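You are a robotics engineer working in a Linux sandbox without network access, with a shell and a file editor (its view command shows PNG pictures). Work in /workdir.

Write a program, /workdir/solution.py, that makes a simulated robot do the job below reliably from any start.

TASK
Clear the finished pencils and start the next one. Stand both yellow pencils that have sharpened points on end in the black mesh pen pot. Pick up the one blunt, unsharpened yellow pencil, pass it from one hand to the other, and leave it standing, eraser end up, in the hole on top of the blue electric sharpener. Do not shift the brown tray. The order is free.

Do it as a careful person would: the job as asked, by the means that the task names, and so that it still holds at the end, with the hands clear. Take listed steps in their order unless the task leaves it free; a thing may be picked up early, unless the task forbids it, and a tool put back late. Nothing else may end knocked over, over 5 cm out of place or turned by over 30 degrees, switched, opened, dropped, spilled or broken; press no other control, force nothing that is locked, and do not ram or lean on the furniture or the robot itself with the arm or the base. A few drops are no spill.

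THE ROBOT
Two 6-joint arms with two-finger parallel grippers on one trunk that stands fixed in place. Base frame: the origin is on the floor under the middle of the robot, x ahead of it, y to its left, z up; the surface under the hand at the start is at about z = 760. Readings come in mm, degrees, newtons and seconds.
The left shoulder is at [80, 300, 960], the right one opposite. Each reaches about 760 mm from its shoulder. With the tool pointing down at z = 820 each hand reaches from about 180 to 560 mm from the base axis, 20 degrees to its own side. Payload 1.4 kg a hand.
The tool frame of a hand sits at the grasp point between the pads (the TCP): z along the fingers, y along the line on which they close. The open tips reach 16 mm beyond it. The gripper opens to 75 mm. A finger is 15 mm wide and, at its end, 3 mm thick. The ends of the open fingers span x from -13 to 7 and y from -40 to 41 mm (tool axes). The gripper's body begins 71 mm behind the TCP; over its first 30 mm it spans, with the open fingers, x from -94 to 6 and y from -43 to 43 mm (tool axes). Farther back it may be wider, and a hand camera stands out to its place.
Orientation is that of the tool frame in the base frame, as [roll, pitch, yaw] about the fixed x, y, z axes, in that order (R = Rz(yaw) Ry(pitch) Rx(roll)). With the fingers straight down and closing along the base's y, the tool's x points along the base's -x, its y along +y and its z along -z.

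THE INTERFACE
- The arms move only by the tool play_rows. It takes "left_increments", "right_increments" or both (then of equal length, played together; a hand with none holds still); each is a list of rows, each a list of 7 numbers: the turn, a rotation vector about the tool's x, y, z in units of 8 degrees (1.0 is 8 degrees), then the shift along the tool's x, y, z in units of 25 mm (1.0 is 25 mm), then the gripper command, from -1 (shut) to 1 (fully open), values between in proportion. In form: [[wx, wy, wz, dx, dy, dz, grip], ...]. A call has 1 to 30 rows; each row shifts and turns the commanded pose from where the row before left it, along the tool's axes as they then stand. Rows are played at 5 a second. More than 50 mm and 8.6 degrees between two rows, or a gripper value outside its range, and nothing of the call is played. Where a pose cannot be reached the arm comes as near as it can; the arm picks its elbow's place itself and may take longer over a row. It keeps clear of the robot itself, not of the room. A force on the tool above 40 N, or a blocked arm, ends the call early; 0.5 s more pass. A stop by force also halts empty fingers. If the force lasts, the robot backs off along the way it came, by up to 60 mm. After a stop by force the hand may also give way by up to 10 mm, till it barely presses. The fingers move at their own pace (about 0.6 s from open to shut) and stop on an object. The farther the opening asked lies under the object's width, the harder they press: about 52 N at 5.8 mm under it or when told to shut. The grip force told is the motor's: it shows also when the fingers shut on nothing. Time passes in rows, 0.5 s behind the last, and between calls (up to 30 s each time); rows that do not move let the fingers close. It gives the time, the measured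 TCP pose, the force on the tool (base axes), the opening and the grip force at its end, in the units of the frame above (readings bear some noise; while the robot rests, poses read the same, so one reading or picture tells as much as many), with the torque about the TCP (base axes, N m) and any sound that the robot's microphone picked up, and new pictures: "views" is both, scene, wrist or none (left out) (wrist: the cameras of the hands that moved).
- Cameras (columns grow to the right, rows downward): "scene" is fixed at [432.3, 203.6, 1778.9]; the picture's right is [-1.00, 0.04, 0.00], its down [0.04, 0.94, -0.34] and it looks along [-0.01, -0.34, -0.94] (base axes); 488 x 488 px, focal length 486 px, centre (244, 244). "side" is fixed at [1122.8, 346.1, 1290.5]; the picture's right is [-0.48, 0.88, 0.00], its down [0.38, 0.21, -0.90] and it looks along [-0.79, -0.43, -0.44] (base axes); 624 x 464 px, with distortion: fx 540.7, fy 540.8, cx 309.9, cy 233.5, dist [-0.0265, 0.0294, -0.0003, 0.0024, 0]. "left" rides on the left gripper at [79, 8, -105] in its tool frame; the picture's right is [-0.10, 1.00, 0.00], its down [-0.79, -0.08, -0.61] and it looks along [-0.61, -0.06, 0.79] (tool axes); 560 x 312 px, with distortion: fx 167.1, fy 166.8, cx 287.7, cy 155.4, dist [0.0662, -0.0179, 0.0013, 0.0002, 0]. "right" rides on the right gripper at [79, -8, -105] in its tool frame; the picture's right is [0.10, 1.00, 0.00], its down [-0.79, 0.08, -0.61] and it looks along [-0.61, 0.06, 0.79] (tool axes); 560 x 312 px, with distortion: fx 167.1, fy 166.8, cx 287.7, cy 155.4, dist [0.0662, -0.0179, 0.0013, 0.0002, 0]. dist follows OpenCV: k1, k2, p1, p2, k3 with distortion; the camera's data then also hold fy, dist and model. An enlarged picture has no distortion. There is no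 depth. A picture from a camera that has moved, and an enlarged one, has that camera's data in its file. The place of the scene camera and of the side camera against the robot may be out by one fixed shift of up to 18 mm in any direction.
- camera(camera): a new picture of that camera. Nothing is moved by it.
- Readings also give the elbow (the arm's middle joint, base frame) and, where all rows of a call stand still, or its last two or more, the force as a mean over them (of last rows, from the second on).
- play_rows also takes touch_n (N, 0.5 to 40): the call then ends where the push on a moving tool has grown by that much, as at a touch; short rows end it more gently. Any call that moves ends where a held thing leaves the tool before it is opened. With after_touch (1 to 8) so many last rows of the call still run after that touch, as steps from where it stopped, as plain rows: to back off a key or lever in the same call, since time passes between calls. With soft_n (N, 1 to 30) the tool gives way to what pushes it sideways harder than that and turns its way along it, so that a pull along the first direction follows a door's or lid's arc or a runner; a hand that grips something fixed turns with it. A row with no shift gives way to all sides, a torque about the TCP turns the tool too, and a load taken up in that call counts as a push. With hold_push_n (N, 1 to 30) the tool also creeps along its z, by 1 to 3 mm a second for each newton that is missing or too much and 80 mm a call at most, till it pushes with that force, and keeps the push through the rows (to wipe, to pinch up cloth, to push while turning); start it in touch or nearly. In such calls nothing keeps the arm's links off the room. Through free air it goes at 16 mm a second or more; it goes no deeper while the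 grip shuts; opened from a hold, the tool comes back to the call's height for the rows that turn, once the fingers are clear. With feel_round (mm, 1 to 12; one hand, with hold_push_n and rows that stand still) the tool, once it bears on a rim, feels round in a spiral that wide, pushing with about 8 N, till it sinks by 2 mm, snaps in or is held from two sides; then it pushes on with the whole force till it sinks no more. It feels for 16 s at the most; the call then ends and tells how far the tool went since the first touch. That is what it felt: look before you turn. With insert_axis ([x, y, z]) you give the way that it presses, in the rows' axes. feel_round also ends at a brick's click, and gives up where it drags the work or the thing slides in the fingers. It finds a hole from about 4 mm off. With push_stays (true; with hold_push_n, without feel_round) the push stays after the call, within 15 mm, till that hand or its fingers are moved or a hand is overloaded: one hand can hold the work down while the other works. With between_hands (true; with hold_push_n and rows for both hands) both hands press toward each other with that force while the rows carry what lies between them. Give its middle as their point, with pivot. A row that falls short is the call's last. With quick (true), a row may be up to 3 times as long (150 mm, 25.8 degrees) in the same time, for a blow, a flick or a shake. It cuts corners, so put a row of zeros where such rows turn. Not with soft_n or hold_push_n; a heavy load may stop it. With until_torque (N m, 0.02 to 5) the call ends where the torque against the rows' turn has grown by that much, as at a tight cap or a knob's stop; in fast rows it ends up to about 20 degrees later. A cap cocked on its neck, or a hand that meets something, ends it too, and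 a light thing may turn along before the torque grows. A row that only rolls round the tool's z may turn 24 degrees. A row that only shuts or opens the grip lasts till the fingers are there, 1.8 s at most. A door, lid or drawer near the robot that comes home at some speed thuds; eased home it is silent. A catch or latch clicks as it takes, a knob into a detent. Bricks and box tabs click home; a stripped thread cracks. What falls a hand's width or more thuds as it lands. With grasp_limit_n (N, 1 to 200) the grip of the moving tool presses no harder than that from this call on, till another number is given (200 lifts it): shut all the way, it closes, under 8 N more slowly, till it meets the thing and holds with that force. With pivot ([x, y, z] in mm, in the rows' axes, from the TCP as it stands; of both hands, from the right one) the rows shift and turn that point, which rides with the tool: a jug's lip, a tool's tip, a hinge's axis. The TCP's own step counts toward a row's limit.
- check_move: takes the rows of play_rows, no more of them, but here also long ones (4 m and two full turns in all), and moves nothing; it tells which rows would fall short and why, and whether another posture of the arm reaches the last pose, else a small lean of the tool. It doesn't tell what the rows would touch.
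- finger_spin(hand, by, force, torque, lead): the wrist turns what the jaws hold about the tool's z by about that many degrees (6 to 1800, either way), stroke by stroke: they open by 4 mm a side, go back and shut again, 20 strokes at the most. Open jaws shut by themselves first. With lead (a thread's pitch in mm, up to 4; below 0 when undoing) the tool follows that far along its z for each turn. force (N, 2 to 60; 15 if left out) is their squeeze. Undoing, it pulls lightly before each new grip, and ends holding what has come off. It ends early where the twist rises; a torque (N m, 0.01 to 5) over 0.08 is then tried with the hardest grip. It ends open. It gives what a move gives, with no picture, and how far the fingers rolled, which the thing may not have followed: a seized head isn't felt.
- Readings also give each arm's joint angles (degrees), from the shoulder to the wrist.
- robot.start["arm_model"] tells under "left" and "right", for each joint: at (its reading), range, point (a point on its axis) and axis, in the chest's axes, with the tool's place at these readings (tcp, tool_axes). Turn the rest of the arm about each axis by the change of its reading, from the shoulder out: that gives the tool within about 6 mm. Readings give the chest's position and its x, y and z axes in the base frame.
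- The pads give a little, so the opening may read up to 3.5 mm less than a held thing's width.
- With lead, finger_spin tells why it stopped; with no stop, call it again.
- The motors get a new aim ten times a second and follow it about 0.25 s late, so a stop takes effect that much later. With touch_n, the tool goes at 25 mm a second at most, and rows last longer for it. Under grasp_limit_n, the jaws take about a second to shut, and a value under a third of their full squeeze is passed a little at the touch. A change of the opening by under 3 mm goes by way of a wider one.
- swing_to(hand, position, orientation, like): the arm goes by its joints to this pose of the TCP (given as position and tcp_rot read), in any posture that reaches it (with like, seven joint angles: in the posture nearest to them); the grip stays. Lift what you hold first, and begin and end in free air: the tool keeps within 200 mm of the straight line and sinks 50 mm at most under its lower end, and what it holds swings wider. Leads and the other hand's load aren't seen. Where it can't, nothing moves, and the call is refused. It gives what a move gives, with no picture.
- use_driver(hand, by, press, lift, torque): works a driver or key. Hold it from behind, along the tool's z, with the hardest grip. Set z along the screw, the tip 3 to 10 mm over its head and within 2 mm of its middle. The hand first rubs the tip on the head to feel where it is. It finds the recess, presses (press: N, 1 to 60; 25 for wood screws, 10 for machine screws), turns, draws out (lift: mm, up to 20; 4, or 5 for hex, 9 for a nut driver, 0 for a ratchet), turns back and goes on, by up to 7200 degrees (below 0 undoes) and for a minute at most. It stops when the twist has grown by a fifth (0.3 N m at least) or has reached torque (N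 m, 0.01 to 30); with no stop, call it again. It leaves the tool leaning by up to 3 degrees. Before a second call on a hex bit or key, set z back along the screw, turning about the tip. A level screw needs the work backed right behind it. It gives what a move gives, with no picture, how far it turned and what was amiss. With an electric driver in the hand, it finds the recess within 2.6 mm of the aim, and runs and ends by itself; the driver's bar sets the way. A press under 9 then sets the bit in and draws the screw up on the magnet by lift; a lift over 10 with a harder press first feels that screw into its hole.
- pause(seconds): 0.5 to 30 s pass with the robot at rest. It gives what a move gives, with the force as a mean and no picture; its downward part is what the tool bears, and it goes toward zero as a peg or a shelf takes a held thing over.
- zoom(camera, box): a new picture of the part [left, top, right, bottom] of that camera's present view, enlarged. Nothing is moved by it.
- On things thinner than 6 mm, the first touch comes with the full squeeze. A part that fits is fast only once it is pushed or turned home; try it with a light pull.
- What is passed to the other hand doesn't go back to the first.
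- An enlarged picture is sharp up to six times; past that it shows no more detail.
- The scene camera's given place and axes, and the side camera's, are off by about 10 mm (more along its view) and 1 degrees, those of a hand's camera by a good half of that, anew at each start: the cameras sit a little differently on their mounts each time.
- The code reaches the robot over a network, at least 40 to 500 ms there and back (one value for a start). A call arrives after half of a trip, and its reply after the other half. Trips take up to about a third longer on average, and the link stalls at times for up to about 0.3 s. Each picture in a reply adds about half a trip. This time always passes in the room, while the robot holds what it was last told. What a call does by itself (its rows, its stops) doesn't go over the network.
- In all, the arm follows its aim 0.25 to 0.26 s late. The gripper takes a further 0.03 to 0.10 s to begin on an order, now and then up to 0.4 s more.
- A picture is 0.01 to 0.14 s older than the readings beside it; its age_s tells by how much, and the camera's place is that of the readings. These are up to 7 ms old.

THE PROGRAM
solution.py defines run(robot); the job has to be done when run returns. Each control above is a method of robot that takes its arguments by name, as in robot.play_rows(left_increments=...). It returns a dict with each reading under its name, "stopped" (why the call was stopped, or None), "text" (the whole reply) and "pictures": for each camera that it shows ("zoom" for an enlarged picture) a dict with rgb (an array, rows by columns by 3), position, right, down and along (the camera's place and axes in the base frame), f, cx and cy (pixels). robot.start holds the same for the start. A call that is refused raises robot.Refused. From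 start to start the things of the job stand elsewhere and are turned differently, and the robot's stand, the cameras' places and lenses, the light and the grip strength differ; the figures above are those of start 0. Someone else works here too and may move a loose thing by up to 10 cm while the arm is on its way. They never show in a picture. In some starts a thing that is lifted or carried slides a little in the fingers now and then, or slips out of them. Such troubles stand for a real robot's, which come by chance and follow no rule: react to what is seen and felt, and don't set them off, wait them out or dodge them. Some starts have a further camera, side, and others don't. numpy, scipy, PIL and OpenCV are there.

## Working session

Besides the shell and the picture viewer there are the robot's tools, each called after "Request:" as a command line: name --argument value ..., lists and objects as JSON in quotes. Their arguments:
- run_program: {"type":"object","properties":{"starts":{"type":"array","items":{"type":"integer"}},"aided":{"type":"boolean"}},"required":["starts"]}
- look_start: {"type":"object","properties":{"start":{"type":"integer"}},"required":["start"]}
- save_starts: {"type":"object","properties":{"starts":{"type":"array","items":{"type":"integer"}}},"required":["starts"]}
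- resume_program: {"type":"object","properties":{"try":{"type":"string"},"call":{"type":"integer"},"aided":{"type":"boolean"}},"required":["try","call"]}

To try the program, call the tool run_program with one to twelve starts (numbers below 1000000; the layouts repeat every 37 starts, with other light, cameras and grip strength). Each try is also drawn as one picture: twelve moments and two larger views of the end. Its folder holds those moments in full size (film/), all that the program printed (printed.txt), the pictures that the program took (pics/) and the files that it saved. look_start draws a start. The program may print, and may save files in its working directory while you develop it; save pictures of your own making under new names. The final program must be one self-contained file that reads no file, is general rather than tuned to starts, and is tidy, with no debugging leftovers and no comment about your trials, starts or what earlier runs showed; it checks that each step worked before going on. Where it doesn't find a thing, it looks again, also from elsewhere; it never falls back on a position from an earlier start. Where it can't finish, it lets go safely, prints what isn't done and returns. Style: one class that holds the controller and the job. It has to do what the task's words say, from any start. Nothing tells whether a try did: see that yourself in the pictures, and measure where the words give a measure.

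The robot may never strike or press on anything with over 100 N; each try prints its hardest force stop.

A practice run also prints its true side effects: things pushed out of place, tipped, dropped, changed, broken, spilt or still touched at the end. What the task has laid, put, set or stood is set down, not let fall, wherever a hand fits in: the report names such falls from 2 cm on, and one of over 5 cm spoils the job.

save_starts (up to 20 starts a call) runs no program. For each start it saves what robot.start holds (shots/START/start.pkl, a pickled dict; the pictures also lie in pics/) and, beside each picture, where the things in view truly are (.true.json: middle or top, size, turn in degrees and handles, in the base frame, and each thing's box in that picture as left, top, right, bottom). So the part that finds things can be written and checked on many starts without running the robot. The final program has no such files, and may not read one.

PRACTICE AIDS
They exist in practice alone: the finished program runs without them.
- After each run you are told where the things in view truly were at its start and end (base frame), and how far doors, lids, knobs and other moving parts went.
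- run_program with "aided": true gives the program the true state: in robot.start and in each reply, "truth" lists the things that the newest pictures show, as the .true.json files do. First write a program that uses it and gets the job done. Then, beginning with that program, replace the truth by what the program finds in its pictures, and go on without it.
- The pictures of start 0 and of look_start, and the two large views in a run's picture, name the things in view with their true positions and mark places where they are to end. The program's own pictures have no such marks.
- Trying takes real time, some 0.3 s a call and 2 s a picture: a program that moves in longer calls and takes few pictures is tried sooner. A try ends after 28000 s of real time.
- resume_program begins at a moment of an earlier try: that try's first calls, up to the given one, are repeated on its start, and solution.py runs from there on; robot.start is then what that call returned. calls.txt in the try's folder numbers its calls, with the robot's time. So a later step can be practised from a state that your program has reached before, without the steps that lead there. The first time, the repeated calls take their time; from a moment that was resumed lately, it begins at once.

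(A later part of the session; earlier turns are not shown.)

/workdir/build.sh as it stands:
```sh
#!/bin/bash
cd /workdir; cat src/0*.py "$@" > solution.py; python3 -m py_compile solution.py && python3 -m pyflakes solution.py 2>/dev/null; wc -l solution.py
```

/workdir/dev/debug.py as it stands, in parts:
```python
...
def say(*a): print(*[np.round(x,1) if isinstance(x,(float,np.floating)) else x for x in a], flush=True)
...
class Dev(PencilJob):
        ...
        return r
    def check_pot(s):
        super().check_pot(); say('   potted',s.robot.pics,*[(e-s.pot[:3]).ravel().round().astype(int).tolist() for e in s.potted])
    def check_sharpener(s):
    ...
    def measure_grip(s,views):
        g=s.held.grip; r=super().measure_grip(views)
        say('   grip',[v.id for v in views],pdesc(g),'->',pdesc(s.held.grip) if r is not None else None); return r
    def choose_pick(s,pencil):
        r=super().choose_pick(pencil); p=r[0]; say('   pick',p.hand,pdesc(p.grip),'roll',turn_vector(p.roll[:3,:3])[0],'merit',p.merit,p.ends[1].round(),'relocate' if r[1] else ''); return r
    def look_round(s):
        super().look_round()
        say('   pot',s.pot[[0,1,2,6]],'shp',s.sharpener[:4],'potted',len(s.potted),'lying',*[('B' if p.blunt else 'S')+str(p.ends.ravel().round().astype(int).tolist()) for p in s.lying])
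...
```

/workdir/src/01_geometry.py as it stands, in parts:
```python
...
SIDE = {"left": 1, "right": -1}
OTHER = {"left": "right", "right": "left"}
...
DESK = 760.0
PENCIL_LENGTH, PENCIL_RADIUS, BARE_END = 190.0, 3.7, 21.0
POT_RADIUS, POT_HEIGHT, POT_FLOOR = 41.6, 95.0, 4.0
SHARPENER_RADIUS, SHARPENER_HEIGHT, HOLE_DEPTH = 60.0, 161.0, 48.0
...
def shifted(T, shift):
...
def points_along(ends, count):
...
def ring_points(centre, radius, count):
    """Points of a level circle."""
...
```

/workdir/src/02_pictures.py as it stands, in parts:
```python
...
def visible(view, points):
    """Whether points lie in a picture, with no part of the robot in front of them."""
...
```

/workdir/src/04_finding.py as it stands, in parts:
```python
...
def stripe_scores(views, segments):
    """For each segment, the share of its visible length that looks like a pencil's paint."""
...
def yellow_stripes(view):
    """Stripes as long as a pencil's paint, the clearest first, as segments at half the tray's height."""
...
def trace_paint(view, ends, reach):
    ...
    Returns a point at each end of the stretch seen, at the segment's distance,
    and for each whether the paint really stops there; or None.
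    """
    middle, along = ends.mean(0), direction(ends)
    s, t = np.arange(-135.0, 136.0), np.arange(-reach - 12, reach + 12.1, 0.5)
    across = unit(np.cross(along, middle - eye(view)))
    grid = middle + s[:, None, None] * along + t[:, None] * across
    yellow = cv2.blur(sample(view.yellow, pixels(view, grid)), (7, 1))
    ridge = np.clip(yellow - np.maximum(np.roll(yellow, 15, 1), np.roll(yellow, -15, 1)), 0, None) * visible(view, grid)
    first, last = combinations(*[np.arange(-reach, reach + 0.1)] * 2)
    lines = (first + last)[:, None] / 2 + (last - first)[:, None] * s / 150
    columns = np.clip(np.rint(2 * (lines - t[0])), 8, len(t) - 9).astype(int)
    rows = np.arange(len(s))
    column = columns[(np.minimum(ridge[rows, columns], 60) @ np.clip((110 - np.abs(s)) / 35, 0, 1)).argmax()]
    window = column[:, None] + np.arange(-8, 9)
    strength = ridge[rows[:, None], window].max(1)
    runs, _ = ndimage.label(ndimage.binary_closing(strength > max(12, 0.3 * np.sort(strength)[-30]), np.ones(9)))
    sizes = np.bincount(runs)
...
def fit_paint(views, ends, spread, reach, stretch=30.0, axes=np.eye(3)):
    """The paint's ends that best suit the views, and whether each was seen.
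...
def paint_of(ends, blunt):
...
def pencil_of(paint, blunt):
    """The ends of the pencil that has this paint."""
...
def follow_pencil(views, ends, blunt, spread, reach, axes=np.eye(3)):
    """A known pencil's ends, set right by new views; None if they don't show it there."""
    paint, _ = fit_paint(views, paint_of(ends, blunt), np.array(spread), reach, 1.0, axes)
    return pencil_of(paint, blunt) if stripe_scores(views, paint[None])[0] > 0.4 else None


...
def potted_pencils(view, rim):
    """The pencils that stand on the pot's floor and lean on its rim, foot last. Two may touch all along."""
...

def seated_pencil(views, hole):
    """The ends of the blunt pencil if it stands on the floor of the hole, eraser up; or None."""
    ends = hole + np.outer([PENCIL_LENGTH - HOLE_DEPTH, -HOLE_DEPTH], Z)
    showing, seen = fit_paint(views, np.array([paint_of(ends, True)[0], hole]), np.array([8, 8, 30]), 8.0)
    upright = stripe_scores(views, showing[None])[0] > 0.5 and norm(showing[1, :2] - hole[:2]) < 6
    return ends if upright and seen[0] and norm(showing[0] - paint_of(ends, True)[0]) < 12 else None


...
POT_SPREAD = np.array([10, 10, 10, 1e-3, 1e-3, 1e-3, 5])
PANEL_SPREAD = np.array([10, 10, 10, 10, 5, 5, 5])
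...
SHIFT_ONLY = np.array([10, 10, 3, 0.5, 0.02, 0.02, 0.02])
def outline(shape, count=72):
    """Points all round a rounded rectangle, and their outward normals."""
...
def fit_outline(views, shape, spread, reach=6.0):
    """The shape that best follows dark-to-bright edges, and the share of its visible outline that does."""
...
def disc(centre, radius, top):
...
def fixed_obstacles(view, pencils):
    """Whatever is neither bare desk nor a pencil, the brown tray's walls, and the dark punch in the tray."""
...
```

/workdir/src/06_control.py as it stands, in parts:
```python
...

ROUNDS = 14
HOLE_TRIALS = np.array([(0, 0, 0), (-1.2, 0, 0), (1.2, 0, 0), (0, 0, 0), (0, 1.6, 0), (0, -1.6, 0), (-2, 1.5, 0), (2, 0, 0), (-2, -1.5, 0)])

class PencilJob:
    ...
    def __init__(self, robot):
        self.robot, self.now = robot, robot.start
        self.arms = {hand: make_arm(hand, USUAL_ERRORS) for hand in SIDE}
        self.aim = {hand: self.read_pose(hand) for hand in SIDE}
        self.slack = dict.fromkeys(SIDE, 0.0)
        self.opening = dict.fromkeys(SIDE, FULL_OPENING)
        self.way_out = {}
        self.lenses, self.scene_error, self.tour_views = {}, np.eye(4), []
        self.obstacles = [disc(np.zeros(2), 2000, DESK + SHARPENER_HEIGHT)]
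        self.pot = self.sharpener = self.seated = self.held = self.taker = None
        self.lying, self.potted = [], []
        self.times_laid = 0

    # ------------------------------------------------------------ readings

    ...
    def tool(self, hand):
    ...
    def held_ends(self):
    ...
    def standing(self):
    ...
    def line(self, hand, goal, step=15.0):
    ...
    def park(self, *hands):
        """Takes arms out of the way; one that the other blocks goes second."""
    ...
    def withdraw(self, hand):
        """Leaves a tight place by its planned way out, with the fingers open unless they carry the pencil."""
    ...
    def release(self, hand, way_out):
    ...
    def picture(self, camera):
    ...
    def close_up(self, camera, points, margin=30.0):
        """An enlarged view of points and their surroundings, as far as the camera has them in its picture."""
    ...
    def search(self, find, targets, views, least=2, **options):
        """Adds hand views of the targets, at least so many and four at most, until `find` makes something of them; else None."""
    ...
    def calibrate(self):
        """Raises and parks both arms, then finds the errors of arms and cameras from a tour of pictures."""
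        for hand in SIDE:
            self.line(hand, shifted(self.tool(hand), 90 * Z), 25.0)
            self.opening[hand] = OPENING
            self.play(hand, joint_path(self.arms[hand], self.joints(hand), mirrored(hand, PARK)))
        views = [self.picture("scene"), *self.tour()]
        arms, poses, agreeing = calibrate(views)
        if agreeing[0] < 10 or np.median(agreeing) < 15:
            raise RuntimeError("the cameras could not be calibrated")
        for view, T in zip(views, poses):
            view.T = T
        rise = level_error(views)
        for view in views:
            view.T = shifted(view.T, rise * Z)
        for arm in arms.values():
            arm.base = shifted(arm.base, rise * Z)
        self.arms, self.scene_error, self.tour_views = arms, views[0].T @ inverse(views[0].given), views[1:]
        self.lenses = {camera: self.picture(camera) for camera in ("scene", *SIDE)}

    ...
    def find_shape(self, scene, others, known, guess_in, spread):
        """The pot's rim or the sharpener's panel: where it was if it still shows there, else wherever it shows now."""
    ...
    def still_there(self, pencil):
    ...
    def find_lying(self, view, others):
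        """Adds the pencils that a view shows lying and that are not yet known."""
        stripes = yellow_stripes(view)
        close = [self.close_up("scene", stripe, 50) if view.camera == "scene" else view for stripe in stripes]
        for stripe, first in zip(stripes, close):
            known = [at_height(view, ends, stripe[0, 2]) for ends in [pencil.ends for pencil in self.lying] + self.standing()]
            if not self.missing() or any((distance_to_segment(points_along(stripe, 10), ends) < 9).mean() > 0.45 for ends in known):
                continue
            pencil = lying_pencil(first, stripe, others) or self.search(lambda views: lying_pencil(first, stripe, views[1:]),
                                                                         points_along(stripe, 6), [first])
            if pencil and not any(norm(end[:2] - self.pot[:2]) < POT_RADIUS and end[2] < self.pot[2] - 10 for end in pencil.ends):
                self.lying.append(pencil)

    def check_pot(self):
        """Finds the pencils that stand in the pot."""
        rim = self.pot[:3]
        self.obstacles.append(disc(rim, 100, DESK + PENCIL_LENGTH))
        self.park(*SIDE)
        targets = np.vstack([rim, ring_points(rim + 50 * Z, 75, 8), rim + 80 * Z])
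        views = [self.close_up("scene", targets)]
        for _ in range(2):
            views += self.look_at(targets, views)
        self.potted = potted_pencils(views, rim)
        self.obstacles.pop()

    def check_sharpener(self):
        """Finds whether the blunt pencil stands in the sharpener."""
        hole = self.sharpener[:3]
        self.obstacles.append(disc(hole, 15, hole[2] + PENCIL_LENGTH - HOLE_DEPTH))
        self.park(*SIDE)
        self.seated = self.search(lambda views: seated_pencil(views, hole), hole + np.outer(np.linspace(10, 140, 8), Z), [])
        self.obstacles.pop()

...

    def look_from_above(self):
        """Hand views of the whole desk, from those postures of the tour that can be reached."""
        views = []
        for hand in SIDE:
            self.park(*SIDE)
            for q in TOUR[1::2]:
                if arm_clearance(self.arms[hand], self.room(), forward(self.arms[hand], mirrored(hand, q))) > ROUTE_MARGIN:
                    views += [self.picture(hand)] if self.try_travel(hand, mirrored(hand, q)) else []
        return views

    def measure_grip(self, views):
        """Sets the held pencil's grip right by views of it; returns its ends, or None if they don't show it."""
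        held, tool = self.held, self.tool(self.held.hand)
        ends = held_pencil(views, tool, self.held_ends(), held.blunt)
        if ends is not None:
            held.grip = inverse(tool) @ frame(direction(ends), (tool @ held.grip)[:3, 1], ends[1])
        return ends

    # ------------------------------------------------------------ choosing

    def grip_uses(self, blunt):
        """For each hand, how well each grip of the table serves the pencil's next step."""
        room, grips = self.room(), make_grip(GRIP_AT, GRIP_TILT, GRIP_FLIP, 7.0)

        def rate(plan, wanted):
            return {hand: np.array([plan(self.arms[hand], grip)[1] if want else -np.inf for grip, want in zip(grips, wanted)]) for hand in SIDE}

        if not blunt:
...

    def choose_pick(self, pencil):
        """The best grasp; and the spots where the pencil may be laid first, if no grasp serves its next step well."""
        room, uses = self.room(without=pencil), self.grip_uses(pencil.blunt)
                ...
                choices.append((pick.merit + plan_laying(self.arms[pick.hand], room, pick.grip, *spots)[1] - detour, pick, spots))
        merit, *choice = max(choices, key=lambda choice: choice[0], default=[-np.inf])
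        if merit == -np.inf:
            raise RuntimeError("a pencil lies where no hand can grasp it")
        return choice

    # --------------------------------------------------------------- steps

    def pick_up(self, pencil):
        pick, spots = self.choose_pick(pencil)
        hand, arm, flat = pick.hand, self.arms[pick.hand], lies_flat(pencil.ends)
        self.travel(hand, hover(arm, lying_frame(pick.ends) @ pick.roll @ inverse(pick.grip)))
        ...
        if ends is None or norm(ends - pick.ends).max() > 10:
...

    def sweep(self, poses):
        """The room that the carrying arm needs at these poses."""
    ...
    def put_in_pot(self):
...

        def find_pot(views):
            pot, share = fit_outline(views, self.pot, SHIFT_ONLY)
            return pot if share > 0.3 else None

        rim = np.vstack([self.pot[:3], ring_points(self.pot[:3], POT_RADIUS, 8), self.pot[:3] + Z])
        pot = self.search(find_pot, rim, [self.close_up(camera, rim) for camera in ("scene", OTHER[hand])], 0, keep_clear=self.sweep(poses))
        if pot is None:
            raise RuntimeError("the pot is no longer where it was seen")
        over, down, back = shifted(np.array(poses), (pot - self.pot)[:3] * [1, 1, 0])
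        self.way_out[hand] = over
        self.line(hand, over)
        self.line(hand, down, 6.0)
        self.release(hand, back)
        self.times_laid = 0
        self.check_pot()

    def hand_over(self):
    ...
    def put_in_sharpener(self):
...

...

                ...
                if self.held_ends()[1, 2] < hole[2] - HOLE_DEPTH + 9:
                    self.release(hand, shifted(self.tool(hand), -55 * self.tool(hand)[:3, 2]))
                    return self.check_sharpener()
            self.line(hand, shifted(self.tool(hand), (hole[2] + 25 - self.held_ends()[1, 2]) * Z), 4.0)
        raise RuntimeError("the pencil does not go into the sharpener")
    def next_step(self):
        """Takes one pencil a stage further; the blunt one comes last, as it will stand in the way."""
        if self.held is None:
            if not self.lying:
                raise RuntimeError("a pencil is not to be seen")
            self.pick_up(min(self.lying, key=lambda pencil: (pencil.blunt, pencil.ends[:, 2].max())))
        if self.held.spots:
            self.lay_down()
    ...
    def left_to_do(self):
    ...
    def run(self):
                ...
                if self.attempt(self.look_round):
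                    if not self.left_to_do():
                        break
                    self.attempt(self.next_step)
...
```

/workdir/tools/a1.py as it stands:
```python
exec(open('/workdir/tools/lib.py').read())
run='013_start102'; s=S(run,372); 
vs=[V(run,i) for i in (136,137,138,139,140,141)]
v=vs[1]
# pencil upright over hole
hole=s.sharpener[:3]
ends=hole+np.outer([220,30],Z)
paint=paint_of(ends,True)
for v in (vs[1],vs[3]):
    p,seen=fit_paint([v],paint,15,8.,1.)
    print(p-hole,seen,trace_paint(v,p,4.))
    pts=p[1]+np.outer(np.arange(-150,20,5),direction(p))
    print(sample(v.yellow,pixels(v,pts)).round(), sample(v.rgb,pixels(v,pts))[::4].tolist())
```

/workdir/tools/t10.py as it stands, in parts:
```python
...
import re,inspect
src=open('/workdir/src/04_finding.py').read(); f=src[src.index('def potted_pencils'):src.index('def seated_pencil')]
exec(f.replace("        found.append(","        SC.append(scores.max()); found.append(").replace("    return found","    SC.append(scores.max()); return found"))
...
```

```bash
cd /workdir; python3 - <<'E'
def sub(p,*pairs):
    s=open(p).read()
    for a,b in pairs:
        assert s.count(a)==1,(a,s.count(a)); s=s.replace(a,b)
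    open(p,'w').write(s)
sub('src/04_finding.py',
("np.roll(yellow, -15, 1)), 0, None) * visible(view, grid)\n","np.roll(yellow, -15, 1)), 0, None) * visible(view, grid) * (yellow > 3)\n"),
('''    paint, _ = fit_paint(views, paint_of(ends, blunt), np.array(spread), reach, 1.0, axes)
    return pencil_of(paint, blunt) if stripe_scores(views, paint[None])[0] > 0.4 else None''',
'''    paint, seen = fit_paint(views, paint_of(ends, blunt), np.array(spread), reach, 1.0, axes)
    return pencil_of(paint, blunt) if seen.any() and stripe_scores(views, paint[None])[0] > 0.4 else None'''))
s=open('src/06_control.py').read()
a=s.index('    def check_pot'); b=s.index('    def look_from_above')
s=s[:a]+'''    def check_pot(self, by_hand=False):
        """Finds the pencils that stand in the pot; if asked, the hands look for more than the scene camera shows."""
        rim = self.pot[:3]
        targets = np.vstack([rim, ring_points(rim + 60 * Z, 80, 8), rim + 80 * Z])

        def find_more(views):
            found = potted_pencils(views[-1], rim)
            return found if len(found) > len(self.potted) else None

        scene = self.close_up("scene", targets)
        self.potted = potted_pencils(scene, rim)
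        if by_hand and len(self.potted) < 2:
            self.potted = self.search(find_more, targets, [scene], 1) or self.potted

    def check_sharpener(self):
        """Finds whether the blunt pencil stands in the sharpener."""
        hole = self.sharpener[:3]
        self.seated = hole + np.outer([PENCIL_LENGTH - HOLE_DEPTH, -HOLE_DEPTH], Z)
        self.seated = self.search(lambda views: seated_pencil(views, self.seated), points_along(self.seated, 8)[:6], [])

    def missing(self):
        return len(self.lying) + len(self.standing()) + (self.held is not None) < 3

    def look_round(self):
        """Finds anew where the pot, the sharpener and the pencils are; what the scene camera misses, the hands look for."""
        for hand in SIDE:
            self.withdraw(hand)
        self.park(*SIDE)
        scene, others, self.tour_views = self.picture("scene"), self.tour_views, []
        pot = self.find_shape(scene, others, self.pot, pot_guess, POT_SPREAD)
        sharpener = self.find_shape(scene, others, self.sharpener, sharpener_guess, PANEL_SPREAD)
        if pot is None or sharpener is None:
            self.tour_views = self.look_from_above()
            raise RuntimeError("the pot or the sharpener is not to be seen")
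        self.pot, self.sharpener = pot, sharpener
        self.obstacles = fixed_obstacles(scene, [pencil_of(stripe, False) for stripe in yellow_stripes(scene)])
        self.lying = [pencil for pencil in self.lying if self.still_there(pencil)]
        self.check_pot()
        self.find_lying(scene, others)
        if self.seated is not None:
            self.check_sharpener()
        if self.missing():
            views = self.look_from_above()
            for view in views:
                self.find_lying(view, [other for other in views if other is not view])
        if self.missing():
            self.park(*SIDE)
            self.check_pot(by_hand=True)
        if self.missing() and self.seated is None:
            self.check_sharpener()
        self.park(*SIDE)

'''+s[b:]
open('src/06_control.py','w').write(s)
sub('src/04_finding.py',
('''def seated_pencil(views, hole):
    """The ends of the blunt pencil if it stands on the floor of the hole, eraser up; or None."""
    ends = hole + np.outer([PENCIL_LENGTH - HOLE_DEPTH, -HOLE_DEPTH], Z)
''','''def seated_pencil(views, ends):
    """The ends of the blunt pencil on the floor of the hole, if it stands there with its eraser up; else None."""
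    hole = ends[1] + HOLE_DEPTH * Z
'''))
sub('src/06_control.py',
('''        stripes = yellow_stripes(view)
''','''        stripes = yellow_stripes(view) if self.missing() else []
'''),
("self.line(hand, shifted(self.tool(hand), 90 * Z), 25.0)","self.line(hand, shifted(self.tool(hand), max(RAISED - self.tool(hand)[2, 3], 0) * Z), 25.0)"),
("ROUNDS = 14\n","ROUNDS = 16\nRAISED = DESK + 215\n"),
('''    # ------------------------------------------------------------ choosing
''','''    def confirm(self, shape, name, keep_clear):
        """The pot's rim or the sharpener's panel, set right by new views while the pencil is at it."""
        def find(views):
            found, share = fit_outline(views, shape, SHIFT_ONLY)
            return found if share > 0.3 else None

        targets = np.vstack([shape[:3], outline(shape, 8)[0], shape[:3] + Z])
        views = [self.close_up(camera, targets) for camera in ("scene", OTHER[self.held.hand])]
        if (found := self.search(find, targets, views, 0, keep_clear=keep_clear)) is None:
            raise RuntimeError(f"the {name} is no longer where it was seen")
        return found

    # ------------------------------------------------------------ choosing
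'''),
('''
        def find_pot(views):
            pot, share = fit_outline(views, self.pot, SHIFT_ONLY)
            return pot if share > 0.3 else None

        rim = np.vstack([self.pot[:3], ring_points(self.pot[:3], POT_RADIUS, 8), self.pot[:3] + Z])
        pot = self.search(find_pot, rim, [self.close_up(camera, rim) for camera in ("scene", OTHER[hand])], 0, keep_clear=self.sweep(poses))
        if pot is None:
            raise RuntimeError("the pot is no longer where it was seen")
''','''        pot = self.confirm(self.pot, "pot", self.sweep(poses))
'''),
('''        self.release(hand, back)
        self.times_laid = 0
        self.check_pot()
''','''        self.confirm(pot, "pot", self.sweep(poses))
        self.obstacles.append(disc(pot, 100, DESK + PENCIL_LENGTH))
        self.times_laid = 0
        self.release(hand, back)
'''),
('''                    self.release(hand, shifted(self.tool(hand), -55 * self.tool(hand)[:3, 2]))
                    return self.check_sharpener()
''','''                    self.confirm(self.sharpener, "sharpener", keep_clear)
                    self.seated = self.held_ends()
                    return self.release(hand, shifted(self.tool(hand), -55 * self.tool(hand)[:3, 2]))
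'''),
('''        pick, spots = self.choose_pick(pencil)
        hand, arm, flat = pick.hand''','''        pencil, pick, spots = self.choose_pencil()
        hand, arm, flat = pick.hand'''),
("    def pick_up(self, pencil):","    def pick_up(self):"),
('''        merit, *choice = max(choices, key=lambda choice: choice[0], default=[-np.inf])
        if merit == -np.inf:
            raise RuntimeError("a pencil lies where no hand can grasp it")
        return choice
''','''        merit, *choice = max(choices, key=lambda choice: choice[0], default=[-np.inf])
        return choice if merit > -np.inf else None

    def choose_pencil(self):
        """The next pencil, with its grasp and spots; the blunt one comes last, as it will stand in the way."""
        for pencil in sorted(self.lying, key=lambda pencil: (pencil.blunt, pencil.ends[:, 2].max())):
            if choice := self.choose_pick(pencil):
                return pencil, *choice
        raise RuntimeError("a pencil lies where no hand can grasp it" if self.lying else "a pencil is not to be seen")
'''),
('''        """Takes one pencil a stage further; the blunt one comes last, as it will stand in the way."""
        if self.held is None:
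            if not self.lying:
                raise RuntimeError("a pencil is not to be seen")
            self.pick_up(min(self.lying, key=lambda pencil: (pencil.blunt, pencil.ends[:, 2].max())))
''','''        """Takes one pencil a stage further."""
        if self.held is None:
            self.idle_rounds += 1
            self.pick_up()
'''),
('''        hand, arm, flat = pick.hand''','''        self.idle_rounds = 0
        hand, arm, flat = pick.hand'''),
("        self.times_laid = 0\n\n    # ---","        self.times_laid = self.idle_rounds = 0\n\n    # ---"),
("                    if not self.left_to_do():\n","                    if not self.left_to_do() or self.idle_rounds == 2:\n"),
)
sub('dev/debug.py',
("    def check_pot(s):\n        super().check_pot();","    def check_pot(s,**k):\n        super().check_pot(**k);"),
("r=super().choose_pick(pencil); p=r[0];","r=super().choose_pick(pencil)\n        if not r: say('   no pick',pencil.ends); return r\n        p=r[0];"),
("        g=s.held.grip; r=super().measure_grip(views)\n","        g=s.held.grip; pickle.dump(([v.id for v in views],s.tool(s.held.hand),s.held_ends(),s.held.blunt),open(f'v/g{s.robot.n}.pkl','wb')); r=super().measure_grip(views)\n"),
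("    def choose_pick(","    def confirm(s,shape,*a):\n        r=super().confirm(shape,*a); say('   confirm',s.robot.pics,(r-shape)[:3]); return r\n    def choose_pick("),
)
E
./build.sh dev/debug.py; python3 tools/a1.py | grep -A1 -E '\[(True|False)'; cat tools/t2.py | head -30
```

```text
1814 solution.py
 [ -0.3   2.9  31.5]] [False  True] (array([[ 470.1,  192.8, 1092.4],
       [ 468.5,  194.5,  952.4]]), [False, True])
[  1.   1.  13.  19.  19.  18.  22.  24.  23.  22.  26.  26.  27.  27.  29.  27.  31.  31.  30.  29.  31.  30.  30.  32.  31.  29.  31.  30.  28.  26.  17. -71. -71.
--
 [ -2.7  -3.9  29. ]] [False  True] (array([[ 465.5,  189.1, 1085.9],
       [ 466. ,  187.6,  949.9]]), [False, True])
[  0.   1.  -3.  17.  22.  25.  24.  24.  26.  27.  27.  28.  27.  27.  30.  35.  34.  34.  36.  35.  33.  33.  34.  33.  33.  30.  31.  29.  27.  26.  24. -73. -73.
exec(open('/workdir/tools/lib.py').read())
for s in DATA:
    log,E,tr=load(f'runs/006_start{s}'); W=[v for t,v in log if t=='survey']; Zs=[v for t,v in log if t.startswith('zoom') and 'sharpened' in t and v.camera=='scene']
    t0=time.time(); st=yellow_stripes(W[0]); print('==',s,len(st),end=' ')
    for e in st:
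        k=np.argmin([norm(e.mean(0)-p.mean(0)) for n,p in true_pencils(tr)]); n,p=true_pencils(tr)[k]
        r=lying_pencil(Zs[k],e,W[1:])
        if r is None: print(n[:5],None,end=' '); continue
        pp=paint_of(r.ends,r.blunt)
        print(n[:5],int(r.blunt),round(direction(r.ends)@direction(p)),(r.ends-p).mean(0) ,f'{goes_on([Zs[k]],pp):.2f} {goes_on([Zs[k]],pp[::-1]):.2f}',end=' | ')
    print(round(time.time()-t0))
```

```bash
cd /workdir; cat > tools/sub.py <<'E'
def sub(p,*pairs):
    s=open(p).read()
    for a,b in pairs:
        assert s.count(a)==1,(a,s.count(a)); s=s.replace(a,b)
    open(p,'w').write(s)
E
python3 - <<'E'
exec(open('tools/sub.py').read())
sub('src/06_control.py',
('''        self.find_lying(scene, others)
        if self.seated is not None:
            self.check_sharpener()
''','''        if self.seated is not None:
            self.check_sharpener()
        self.find_lying(scene, others)
'''),
('''        self.seated = hole + np.outer([PENCIL_LENGTH - HOLE_DEPTH, -HOLE_DEPTH], Z)
        self.seated = self.search(lambda views: seated_pencil(views, self.seated), points_along(self.seated, 8)[:6], [])
''','''        self.obstacles.append(disc(hole, 15, hole[2] + PENCIL_LENGTH - HOLE_DEPTH))
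        self.seated = self.search(lambda views: seated_pencil(views, hole), hole + np.outer(np.linspace(10, 140, 8), Z), [])
        self.park(*SIDE)
'''),
('''        if self.missing() and self.seated is None:
            self.check_sharpener()
        self.park(*SIDE)
''','''        if self.missing() and self.seated is None and self.taker:
            self.check_sharpener()
        self.park(*SIDE)
'''),
)
sub('src/04_finding.py',
('''def seated_pencil(views, ends):
    """The ends of the blunt pencil on the floor of the hole, if it stands there with its eraser up; else None."""
    hole = ends[1] + HOLE_DEPTH * Z
''','''def seated_pencil(views, hole):
    """The ends of the blunt pencil if it stands on the floor of the hole, eraser up; or None."""
    ends = hole + np.outer([PENCIL_LENGTH - HOLE_DEPTH, -HOLE_DEPTH], Z)
'''))
E
./build.sh dev/debug.py; OMP_NUM_THREADS=1 python3 tools/t2.py
```

```text
1815 solution.py
== 2 3 unsha 1 1 [-2.1  4.5 -0.5] 0.01 0.61 | sharp 0 -1 [ 1.4  4.4 -1.3] 0.23 0.53 | sharp 0 1 [ 0.7  2.2 -0.3] 0.14 0.18 | 5
== 6 3 unsha 1 1 [-7.5 -6.1  1.2] 0.01 0.57 | sharp 0 -1 [-2.8 -6.   0.8] 0.21 0.57 | sharp 0 1 [-5.1 -4.1 -0.3] 0.08 0.15 | 5
== 10 3 unsha 1 1 [-0.6  1.9  2.8] 0.00 0.45 | sharp 0 -1 [2.6 1.7 2.3] 0.13 0.50 | sharp 0 -1 [ 0.9  2.2 -0.3] 0.07 0.25 | 5
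== 11 3 unsha 1 1 [-7.4  2.1  3.3] 0.02 0.54 | sharp 0 -1 [-2.5  2.6  3.3] 0.10 0.50 | sharp 0 -1 [-2.9  1.8 -0.3] 0.04 0.67 | 4
== 16 3 unsha 1 1 [-6.  -0.8  5.4] 0.00 0.56 | sharp 0 -1 [-1.8 -0.7  4.7] 0.11 0.54 | sharp 0 -1 [-2.  -2.4  3.5] 0.06 0.20 | 4
== 22 3 unsha 1 1 [-5.6  2.5  2.2] 0.01 0.59 | sharp 0 -1 [-1.9  2.5  1.9] 0.21 0.59 | sharp 0 -1 [-3.5  1.6 -0.3] 0.13 0.64 | 4
== 23 3 unsha 1 1 [-4.5  2.   3.1] 0.01 0.60 | sharp 0 -1 [-0.5  2.1  3.1] 0.32 0.58 | sharp 0 -1 [-0.3  1.9 -0.3] 0.09 0.19 | 5
== 31 3 unsha 1 1 [-2.5 -0.2  4.7] 0.01 0.60 | sharp 0 -1 [0.9 0.2 4.5] 0.23 0.60 | sharp 0 -1 [ 1.  -0.2  2.9] 0.12 0.24 | 5
```

Request:
run_program --starts '[105,106,107,108,109,110,111,112]'

```text
start 105: the program ran to its end; ended at 497 s after 263 calls; force stops 0; side effects: none; picture: runs/014_start105/film.png
truly, at the start (base frame, mm): sharpened pencil middle [390.0, 14.0, 764.0], turned 178.0 degrees; pen pot top [568.0, -43.0, 764.0], turned 6.0 degrees; sharpened pencil middle [534.0, -152.0, 820.0], turned -173.0 degrees; unsharpened pencil middle [544.0, -245.0, 821.0], turned 2.0 degrees; electric sharpener hole top [423.0, 191.0, 872.0], turned -96.0 degrees; shavings bin middle [410.0, 203.0, 859.0], turned -96.0 degrees; steel ruler middle [403.0, -271.0, 780.0], turned -90.0 degrees; sharpener rotor middle [423.0, 191.0, 874.0], turned to -0.0 degrees (shut 0.0, open 360.0); electric pencil sharpener middle [423.0, 191.0, 840.0], turned -96.0 degrees; hole punch lever middle [525.0, -338.0, 846.0], turned to -0.0 degrees (shut 0.0, open 16.0); sharpener lead middle [498.0, 272.0, 771.0]; pencil tray middle [535.0, -262.0, 802.0], turned -90.0 degrees; hole punch middle [535.0, -338.0, 807.0], turned -90.0 degrees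; small barrel plug middle [414.0, 137.0, 781.0], turned -6.0 degrees; eraser middle [360.0, 490.0, 766.0], turned -65.0 degrees; extension cord middle [484.0, 181.0, 710.0]
truly, at the end (base frame, mm): sharpened pencil middle [588.0, -39.0, 842.0], turned 176.0 degrees; pen pot top [568.0, -43.0, 764.0], turned 6.0 degrees; sharpened pencil middle [555.0, -73.0, 857.0], turned -137.0 degrees; unsharpened pencil middle [423.0, 191.0, 967.0], turned 179.0 degrees; electric sharpener hole top [423.0, 191.0, 872.0], turned -96.0 degrees; eraser middle [360.0, 490.0, 766.0], turned -65.0 degrees; hole punch lever middle [524.0, -337.0, 846.0], turned to -0.0 degrees (shut 0.0, open 16.0); thick black cable middle [384.0, -681.0, 753.0]; notepad middle [460.0, 650.0, 764.0], turned -86.0 degrees; hole punch middle [535.0, -337.0, 807.0], turned -90.0 degrees; steel ruler middle [403.0, -271.0, 780.0], turned -90.0 degrees; shavings bin middle [410.0, 203.0, 859.0], turned -96.0 degrees; thick cable connector middle [584.0, -674.0, 788.0], turned 27.0 degrees; marker pen middle [600.0, 450.0, 769.0], turned -10.0 degrees; pencil tray middle [535.0, -261.0, 802.0], turned -90.0 degrees; electric pencil sharpener middle [423.0, 191.0, 840.0], turned -96.0 degrees
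truly, parts that move: sharpener rotor turns from 0 (shut) to 360 (open) degrees: -0 at the start, -0 to -0 on the way, -0 at the end; hole punch lever turns from 0 (shut) to 16 (open) degrees: -0 at the start, -0 to -0 on the way, -0 at the end
Done.
[c263 p91 t497 r761]

start 106: the program ran to its end; ended at 508 s after 266 calls; force stops 0; side effects: none; picture: runs/014_start106/film.png
truly, at the start (base frame, mm): sharpened pencil middle [458.0, -54.0, 764.0], turned 50.0 degrees; pen pot top [588.0, 38.0, 764.0], turned -178.0 degrees; sharpened pencil middle [584.0, -152.0, 820.0], turned -173.0 degrees; unsharpened pencil middle [594.0, -245.0, 821.0], turned 2.0 degrees; electric sharpener hole top [473.0, 191.0, 872.0], turned -96.0 degrees; steel ruler middle [453.0, -271.0, 780.0], turned -90.0 degrees; shavings bin middle [460.0, 203.0, 859.0], turned -96.0 degrees; sharpener rotor middle [473.0, 191.0, 874.0], turned to -0.0 degrees (shut 0.0, open 360.0); electric pencil sharpener middle [473.0, 191.0, 840.0], turned -96.0 degrees; hole punch lever middle [575.0, -338.0, 846.0], turned to -0.0 degrees (shut 0.0, open 16.0); sharpener lead middle [548.0, 272.0, 771.0]; small barrel plug middle [464.0, 137.0, 781.0], turned -6.0 degrees; pencil tray middle [585.0, -262.0, 802.0], turned -90.0 degrees; hole punch middle [585.0, -338.0, 807.0], turned -90.0 degrees; eraser middle [410.0, 490.0, 766.0], turned -65.0 degrees; extension cord middle [534.0, 181.0, 710.0]
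truly, at the end (base frame, mm): sharpened pencil middle [608.0, 43.0, 844.0], turned 10.0 degrees; pen pot top [588.0, 38.0, 764.0], turned -178.0 degrees; sharpened pencil middle [569.0, 27.0, 844.0], turned -164.0 degrees; unsharpened pencil middle [472.0, 191.0, 967.0], turned 143.0 degrees; electric sharpener hole top [473.0, 191.0, 872.0], turned -96.0 degrees; thick black cable middle [434.0, -681.0, 753.0]; hole punch lever middle [575.0, -337.0, 846.0], turned to -0.0 degrees (shut 0.0, open 16.0); notepad middle [510.0, 650.0, 764.0], turned -86.0 degrees; steel ruler middle [453.0, -271.0, 780.0], turned -90.0 degrees; hole punch middle [585.0, -337.0, 807.0], turned -90.0 degrees; shavings bin middle [460.0, 203.0, 859.0], turned -96.0 degrees; thick cable connector middle [634.0, -674.0, 788.0], turned 27.0 degrees
truly, parts that move: sharpener rotor turns from 0 (shut) to 360 (open) degrees: -0 at the start, -0 to -0 on the way, -0 at the end; hole punch lever turns from 0 (shut) to 16 (open) degrees: -0 at the start, -0 to -0 on the way, -0 at the end
Done.
[c266 p89 t508 r760]

start 107: the program ran to its end; ended at 1136 s after 492 calls; force stops 0; side effects: ruler was pushed out of place; picture: runs/014_start107/film.png
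truly, at the start (base frame, mm): sharpened pencil middle [522.0, -31.0, 764.0], turned 78.0 degrees; pen pot top [787.0, -45.0, 764.0], turned 53.0 degrees; sharpened pencil middle [634.0, -152.0, 820.0], turned -173.0 degrees; unsharpened pencil middle [644.0, -245.0, 821.0], turned 2.0 degrees; electric sharpener hole top [523.0, 191.0, 872.0], turned -96.0 degrees; steel ruler middle [503.0, -271.0, 780.0], turned -90.0 degrees; shavings bin middle [510.0, 203.0, 859.0], turned -96.0 degrees; sharpener rotor middle [523.0, 191.0, 874.0], turned to -0.0 degrees (shut 0.0, open 360.0); electric pencil sharpener middle [523.0, 191.0, 840.0], turned -96.0 degrees; small barrel plug middle [514.0, 137.0, 781.0], turned -6.0 degrees; eraser middle [460.0, 490.0, 766.0], turned -65.0 degrees; sharpener lead middle [598.0, 272.0, 771.0]; hole punch lever middle [625.0, -338.0, 846.0], turned to -0.0 degrees (shut 0.0, open 16.0); pencil tray middle [635.0, -262.0, 802.0], turned -90.0 degrees; hole punch middle [635.0, -338.0, 807.0], turned -90.0 degrees; extension cord middle [584.0, 181.0, 710.0]
truly, at the end (base frame, mm): sharpened pencil middle [768.0, -52.0, 842.0], turned 33.0 degrees; pen pot top [787.0, -45.0, 764.0], turned 53.0 degrees; sharpened pencil middle [760.0, -36.0, 852.0], turned 175.0 degrees; unsharpened pencil middle [523.0, 191.0, 967.0], turned 147.0 degrees; electric sharpener hole top [523.0, 191.0, 872.0], turned -96.0 degrees; eraser middle [460.0, 490.0, 766.0], turned -65.0 degrees; thick black cable middle [484.0, -681.0, 753.0]; notepad middle [560.0, 650.0, 764.0], turned -86.0 degrees; hole punch lever middle [625.0, -338.0, 846.0], turned to -0.0 degrees (shut 0.0, open 16.0); sharpener rotor middle [523.0, 191.0, 874.0], turned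 to -0.0 degrees (shut 0.0, open 360.0)
truly, parts that move: sharpener rotor turns from 0 (shut) to 360 (open) degrees: -0 at the start, -0 to -0 on the way, -0 at the end; hole punch lever turns from 0 (shut) to 16 (open) degrees: -0 at the start, -0 to -0 on the way, -0 at the end; clamp lever turns from -3 (shut) to 75 (open) degrees: -0.5 at the start, -0.5 to -0.5 on the way, -0.5 at the end; outlet switch turns from -9 (shut) to 9 (open) degrees: 9 at the start, 9 to 9 on the way, 9 at the end
Done.
[c492 p172 t1136 r1531]

start 108: the program ran to its end; ended at 508 s after 271 calls; force stops 0; side effects: none; picture: runs/014_start108/film.png
truly, at the start (base frame, mm): sharpened pencil middle [469.0, 3.0, 764.0], turned -119.0 degrees; pen pot top [652.0, -51.0, 764.0], turned -119.0 degrees; sharpened pencil middle [534.0, -152.0, 820.0], turned -173.0 degrees; unsharpened pencil middle [544.0, -245.0, 821.0], turned 2.0 degrees; electric sharpener hole top [423.0, 191.0, 872.0], turned -96.0 degrees; shavings bin middle [410.0, 203.0, 859.0], turned -96.0 degrees; steel ruler middle [403.0, -271.0, 780.0], turned -90.0 degrees; sharpener rotor middle [423.0, 191.0, 874.0], turned to -0.0 degrees (shut 0.0, open 360.0); electric pencil sharpener middle [423.0, 191.0, 840.0], turned -96.0 degrees; hole punch lever middle [525.0, -338.0, 846.0], turned to -0.0 degrees (shut 0.0, open 16.0); sharpener lead middle [498.0, 272.0, 771.0]; pencil tray middle [535.0, -262.0, 802.0], turned -90.0 degrees; hole punch middle [535.0, -338.0, 807.0], turned -90.0 degrees; small barrel plug middle [414.0, 137.0, 781.0], turned -6.0 degrees; extension cord middle [484.0, 181.0, 710.0]; eraser middle [360.0, 490.0, 766.0], turned -65.0 degrees
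truly, at the end (base frame, mm): sharpened pencil middle [672.0, -52.0, 841.0], turned -179.0 degrees; pen pot top [652.0, -51.0, 764.0], turned -119.0 degrees; sharpened pencil middle [637.0, -69.0, 844.0], turned -103.0 degrees; unsharpened pencil middle [423.0, 191.0, 967.0], turned -117.0 degrees; electric sharpener hole top [423.0, 191.0, 872.0], turned -96.0 degrees; eraser middle [360.0, 490.0, 766.0], turned -65.0 degrees; hole punch lever middle [525.0, -338.0, 846.0], turned to -0.0 degrees (shut 0.0, open 16.0); notepad middle [460.0, 650.0, 764.0], turned -86.0 degrees; thick black cable middle [384.0, -681.0, 753.0]; hole punch middle [535.0, -338.0, 807.0], turned -90.0 degrees; steel ruler middle [403.0, -271.0, 780.0], turned -90.0 degrees; thick cable connector middle [584.0, -674.0, 788.0], turned 27.0 degrees; shavings bin middle [410.0, 203.0, 859.0], turned -96.0 degrees; marker pen middle [600.0, 450.0, 769.0], turned -10.0 degrees; pencil tray middle [535.0, -262.0, 802.0], turned -90.0 degrees; sharpener lead middle [498.0, 272.0, 771.0]
truly, parts that move: sharpener rotor turns from 0 (shut) to 360 (open) degrees: -0 at the start, -0 to -0 on the way, -0 at the end; hole punch lever turns from 0 (shut) to 16 (open) degrees: -0 at the start, -0 to -0 on the way, -0 at the end; clamp lever turns from -3 (shut) to 75 (open) degrees: -0.5 at the start, -0.5 to -0.5 on the way, -0.5 at the end
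Done.
[c271 p92 t508 r802]

start 109: the program ran to its end; ended at 618 s after 330 calls; force stops 0; side effects: none; picture: runs/014_start109/film.png
truly, at the start (base frame, mm): sharpened pencil middle [543.0, -21.0, 764.0], turned -36.0 degrees; pen pot top [778.0, -25.0, 764.0], turned 88.0 degrees; sharpened pencil middle [634.0, -152.0, 820.0], turned -173.0 degrees; unsharpened pencil middle [644.0, -245.0, 821.0], turned 2.0 degrees; electric sharpener hole top [523.0, 191.0, 872.0], turned -96.0 degrees; steel ruler middle [503.0, -271.0, 780.0], turned -90.0 degrees; shavings bin middle [510.0, 203.0, 859.0], turned -96.0 degrees; sharpener rotor middle [523.0, 191.0, 874.0], turned to -0.0 degrees (shut 0.0, open 360.0); electric pencil sharpener middle [523.0, 191.0, 840.0], turned -96.0 degrees; small barrel plug middle [514.0, 137.0, 781.0], turned -6.0 degrees; sharpener lead middle [598.0, 272.0, 771.0]; hole punch lever middle [625.0, -338.0, 846.0], turned to -0.0 degrees (shut 0.0, open 16.0); eraser middle [460.0, 490.0, 766.0], turned -65.0 degrees; pencil tray middle [635.0, -262.0, 802.0], turned -90.0 degrees; hole punch middle [635.0, -338.0, 807.0], turned -90.0 degrees; extension cord middle [584.0, 181.0, 710.0]
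truly, at the end (base frame, mm): sharpened pencil middle [761.0, -36.0, 842.0], turned 20.0 degrees; pen pot top [778.0, -25.0, 764.0], turned 88.0 degrees; sharpened pencil middle [754.0, -17.0, 848.0], turned 170.0 degrees; unsharpened pencil middle [523.0, 191.0, 967.0], turned -137.0 degrees; electric sharpener hole top [523.0, 191.0, 872.0], turned -96.0 degrees; eraser middle [460.0, 490.0, 766.0], turned -65.0 degrees; thick black cable middle [484.0, -681.0, 753.0]; notepad middle [560.0, 650.0, 764.0], turned -86.0 degrees; hole punch lever middle [625.0, -338.0, 846.0], turned to -0.0 degrees (shut 0.0, open 16.0); steel ruler middle [503.0, -271.0, 780.0], turned -90.0 degrees; sharpener rotor middle [523.0, 191.0, 874.0], turned to 4037.5 degrees (shut 0.0, open 360.0); shavings bin middle [510.0, 203.0, 859.0], turned -96.0 degrees
truly, parts that move: sharpener rotor turns from 0 (shut) to 360 (open) degrees: -0 at the start, -0 to 4037.5 on the way, 4037.5 at the end; hole punch lever turns from 0 (shut) to 16 (open) degrees: -0 at the start, -0 to -0 on the way, -0 at the end
Done.
[c330 p104 t618 r922]

start 110: the program ran to its end; ended at 1113 s after 484 calls; force stops 0; side effects: none; picture: runs/014_start110/film.png
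truly, at the start (base frame, mm): sharpened pencil middle [462.0, 61.0, 764.0], turned -129.0 degrees; pen pot top [753.0, 35.0, 764.0], turned 20.0 degrees; sharpened pencil middle [584.0, -102.0, 820.0], turned -173.0 degrees; unsharpened pencil middle [594.0, -195.0, 821.0], turned 2.0 degrees; electric sharpener hole top [473.0, 241.0, 872.0], turned -96.0 degrees; steel ruler middle [453.0, -221.0, 780.0], turned -90.0 degrees; shavings bin middle [460.0, 253.0, 859.0], turned -96.0 degrees; sharpener rotor middle [473.0, 241.0, 874.0], turned to -0.0 degrees (shut 0.0, open 360.0); hole punch lever middle [575.0, -288.0, 846.0], turned to -0.0 degrees (shut 0.0, open 16.0); electric pencil sharpener middle [473.0, 241.0, 840.0], turned -96.0 degrees; hole punch middle [585.0, -288.0, 807.0], turned -90.0 degrees; pencil tray middle [585.0, -212.0, 802.0], turned -90.0 degrees; small barrel plug middle [464.0, 187.0, 781.0], turned -6.0 degrees; sharpener lead middle [548.0, 322.0, 771.0]; square work board middle [661.0, -251.0, 782.0], turned -89.0 degrees; eraser middle [410.0, 540.0, 766.0], turned -65.0 degrees
truly, at the end (base frame, mm): sharpened pencil middle [732.0, 39.0, 843.0], turned 169.0 degrees; pen pot top [753.0, 35.0, 764.0], turned 21.0 degrees; sharpened pencil middle [738.0, 57.0, 850.0], turned 141.0 degrees; unsharpened pencil middle [473.0, 241.0, 967.0], turned 173.0 degrees; electric sharpener hole top [473.0, 241.0, 872.0], turned -96.0 degrees; eraser middle [410.0, 540.0, 766.0], turned -65.0 degrees; thick black cable middle [434.0, -631.0, 753.0]; shavings bin middle [460.0, 253.0, 859.0], turned -96.0 degrees; notepad middle [510.0, 700.0, 764.0], turned -86.0 degrees; hole punch lever middle [575.0, -288.0, 846.0], turned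 to -0.0 degrees (shut 0.0, open 16.0); electric pencil sharpener middle [473.0, 241.0, 840.0], turned -96.0 degrees; thin black lead middle [423.0, -753.0, 727.0]; thick cable connector middle [634.0, -624.0, 788.0], turned 27.0 degrees
truly, parts that move: sharpener rotor turns from 0 (shut) to 360 (open) degrees: -0 at the start, -0 to -0 on the way, -0 at the end; hole punch lever turns from 0 (shut) to 16 (open) degrees: -0 at the start, -0 to -0 on the way, -0 at the end; clamp lever turns from -3 (shut) to 75 (open) degrees: -0.5 at the start, -0.5 to -0.5 on the way, -0.5 at the end; outlet switch turns from -9 (shut) to 9 (open) degrees: 9 at the start, 9 to 9 on the way, 9 at the end
Done.
[c484 p175 t1113 r1474]

start 111: the program ran to its end; ended at 485 s after 263 calls; force stops 0; side effects: tray pencil is still touched; picture: runs/014_start111/film.png
truly, at the start (base frame, mm): sharpened pencil middle [364.0, -19.0, 764.0], turned 146.0 degrees; pen pot top [728.0, -79.0, 764.0], turned 29.0 degrees; sharpened pencil middle [534.0, -202.0, 820.0], turned -173.0 degrees; unsharpened pencil middle [544.0, -295.0, 821.0], turned 2.0 degrees; electric sharpener hole top [423.0, 141.0, 872.0], turned -96.0 degrees; steel ruler middle [403.0, -321.0, 780.0], turned -90.0 degrees; shavings bin middle [410.0, 153.0, 859.0], turned -96.0 degrees; hole punch lever middle [525.0, -388.0, 846.0], turned to -0.0 degrees (shut 0.0, open 16.0); sharpener rotor middle [423.0, 141.0, 874.0], turned to -0.0 degrees (shut 0.0, open 360.0); pencil tray middle [535.0, -312.0, 802.0], turned -90.0 degrees; sharpener lead middle [498.0, 222.0, 771.0]; electric pencil sharpener middle [423.0, 141.0, 840.0], turned -96.0 degrees; hole punch middle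 [535.0, -388.0, 807.0], turned -90.0 degrees; eraser middle [360.0, 440.0, 766.0], turned -65.0 degrees; small barrel plug middle [414.0, 87.0, 781.0], turned -6.0 degrees; square work board middle [611.0, -351.0, 782.0], turned -89.0 degrees
truly, at the end (base frame, mm): sharpened pencil middle [744.0, -90.0, 841.0], turned 150.0 degrees; pen pot top [728.0, -79.0, 764.0], turned 29.0 degrees; sharpened pencil middle [739.0, -98.0, 843.0], turned 151.0 degrees; unsharpened pencil middle [295.0, 502.0, 1055.0], turned -139.0 degrees; electric sharpener hole top [423.0, 141.0, 872.0], turned -96.0 degrees; hole punch lever middle [525.0, -387.0, 846.0], turned to -0.0 degrees (shut 0.0, open 16.0); eraser middle [360.0, 440.0, 766.0], turned -65.0 degrees; steel ruler middle [403.0, -321.0, 780.0], turned -90.0 degrees; notepad middle [460.0, 600.0, 764.0], turned -86.0 degrees; hole punch middle [535.0, -387.0, 807.0], turned -90.0 degrees; thick black cable middle [384.0, -731.0, 753.0]; pencil tray middle [535.0, -311.0, 802.0], turned -90.0 degrees
truly, parts that move: hole punch lever turns from 0 (shut) to 16 (open) degrees: -0 at the start, -0 to -0 on the way, -0 at the end; sharpener rotor turns from 0 (shut) to 360 (open) degrees: -0 at the start, -0 to -0 on the way, -0 at the end; outlet switch turns from -9 (shut) to 9 (open) degrees: 9 at the start, 9 to 9 on the way, 9 at the end; clamp lever turns from -3 (shut) to 75 (open) degrees: -0.5 at the start, -0.5 to -0.5 on the way, -0.5 at the end
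Trouble: the pencil is no longer where it was seen.
Trouble: an arm has no free way back.
Trouble: an arm has no free way back.
Trouble: an arm has no free way back.
Trouble: an arm has no free way back.
Trouble: an arm has no free way back.
Trouble: an arm has no free way back.
Trouble: an arm has no free way back.
Trouble: an arm has no free way back.
Trouble: an arm has no free way back.
Trouble: an arm has no free way back.
Trouble: an arm has no free way back.
Trouble: an arm has no free way back.
Trouble: an arm has no free way back.
Trouble: an arm has no free way back.
Trouble: an arm has no free way back.
Not done: the blunt pencil is not in the sharpener.
[c263 p90 t485 r725]

start 112: the program ran to its end; ended at 668 s after 307 calls; force stops 0; side effects: none; picture: runs/014_start112/film.png
truly, at the start (base frame, mm): sharpened pencil middle [511.0, -50.0, 764.0], turned 133.0 degrees; pen pot top [782.0, -40.0, 764.0], turned 149.0 degrees; sharpened pencil middle [584.0, -152.0, 820.0], turned -173.0 degrees; unsharpened pencil middle [594.0, -245.0, 821.0], turned 2.0 degrees; electric sharpener hole top [473.0, 191.0, 872.0], turned -96.0 degrees; steel ruler middle [453.0, -271.0, 780.0], turned -90.0 degrees; shavings bin middle [460.0, 203.0, 859.0], turned -96.0 degrees; sharpener rotor middle [473.0, 191.0, 874.0], turned to -0.0 degrees (shut 0.0, open 360.0); electric pencil sharpener middle [473.0, 191.0, 840.0], turned -96.0 degrees; hole punch lever middle [575.0, -338.0, 846.0], turned to -0.0 degrees (shut 0.0, open 16.0); sharpener lead middle [548.0, 272.0, 771.0]; small barrel plug middle [464.0, 137.0, 781.0], turned -6.0 degrees; pencil tray middle [585.0, -262.0, 802.0], turned -90.0 degrees; hole punch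 middle [585.0, -338.0, 807.0], turned -90.0 degrees; eraser middle [410.0, 490.0, 766.0], turned -65.0 degrees; extension cord middle [534.0, 181.0, 710.0]
truly, at the end (base frame, mm): sharpened pencil middle [762.0, -46.0, 843.0], turned -157.0 degrees; pen pot top [782.0, -40.0, 764.0], turned 149.0 degrees; sharpened pencil middle [757.0, -28.0, 849.0], turned -179.0 degrees; unsharpened pencil middle [473.0, 191.0, 967.0], turned -171.0 degrees; electric sharpener hole top [473.0, 191.0, 872.0], turned -96.0 degrees; eraser middle [410.0, 490.0, 766.0], turned -65.0 degrees; thick black cable middle [434.0, -681.0, 753.0]; notepad middle [510.0, 650.0, 764.0], turned -86.0 degrees; hole punch lever middle [574.0, -337.0, 846.0], turned to -0.0 degrees (shut 0.0, open 16.0); sharpener rotor middle [473.0, 191.0, 874.0], turned to 0.0 degrees (shut 0.0, open 360.0); steel ruler middle [453.0, -271.0, 780.0], turned -90.0 degrees; shavings bin middle [460.0, 203.0, 859.0], turned -96.0 degrees; hole punch middle [585.0, -337.0, 807.0], turned -90.0 degrees
truly, parts that move: sharpener rotor turns from 0 (shut) to 360 (open) degrees: -0 at the start, -0 to -0 on the way, 0 at the end; hole punch lever turns from 0 (shut) to 16 (open) degrees: -0 at the start, -0 to -0 on the way, -0 at the end; clamp lever turns from -3 (shut) to 75 (open) degrees: -0.5 at the start, -0.5 to -0.5 on the way, -0.5 at the end
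Done.
[c307 p99 t668 r939]
```

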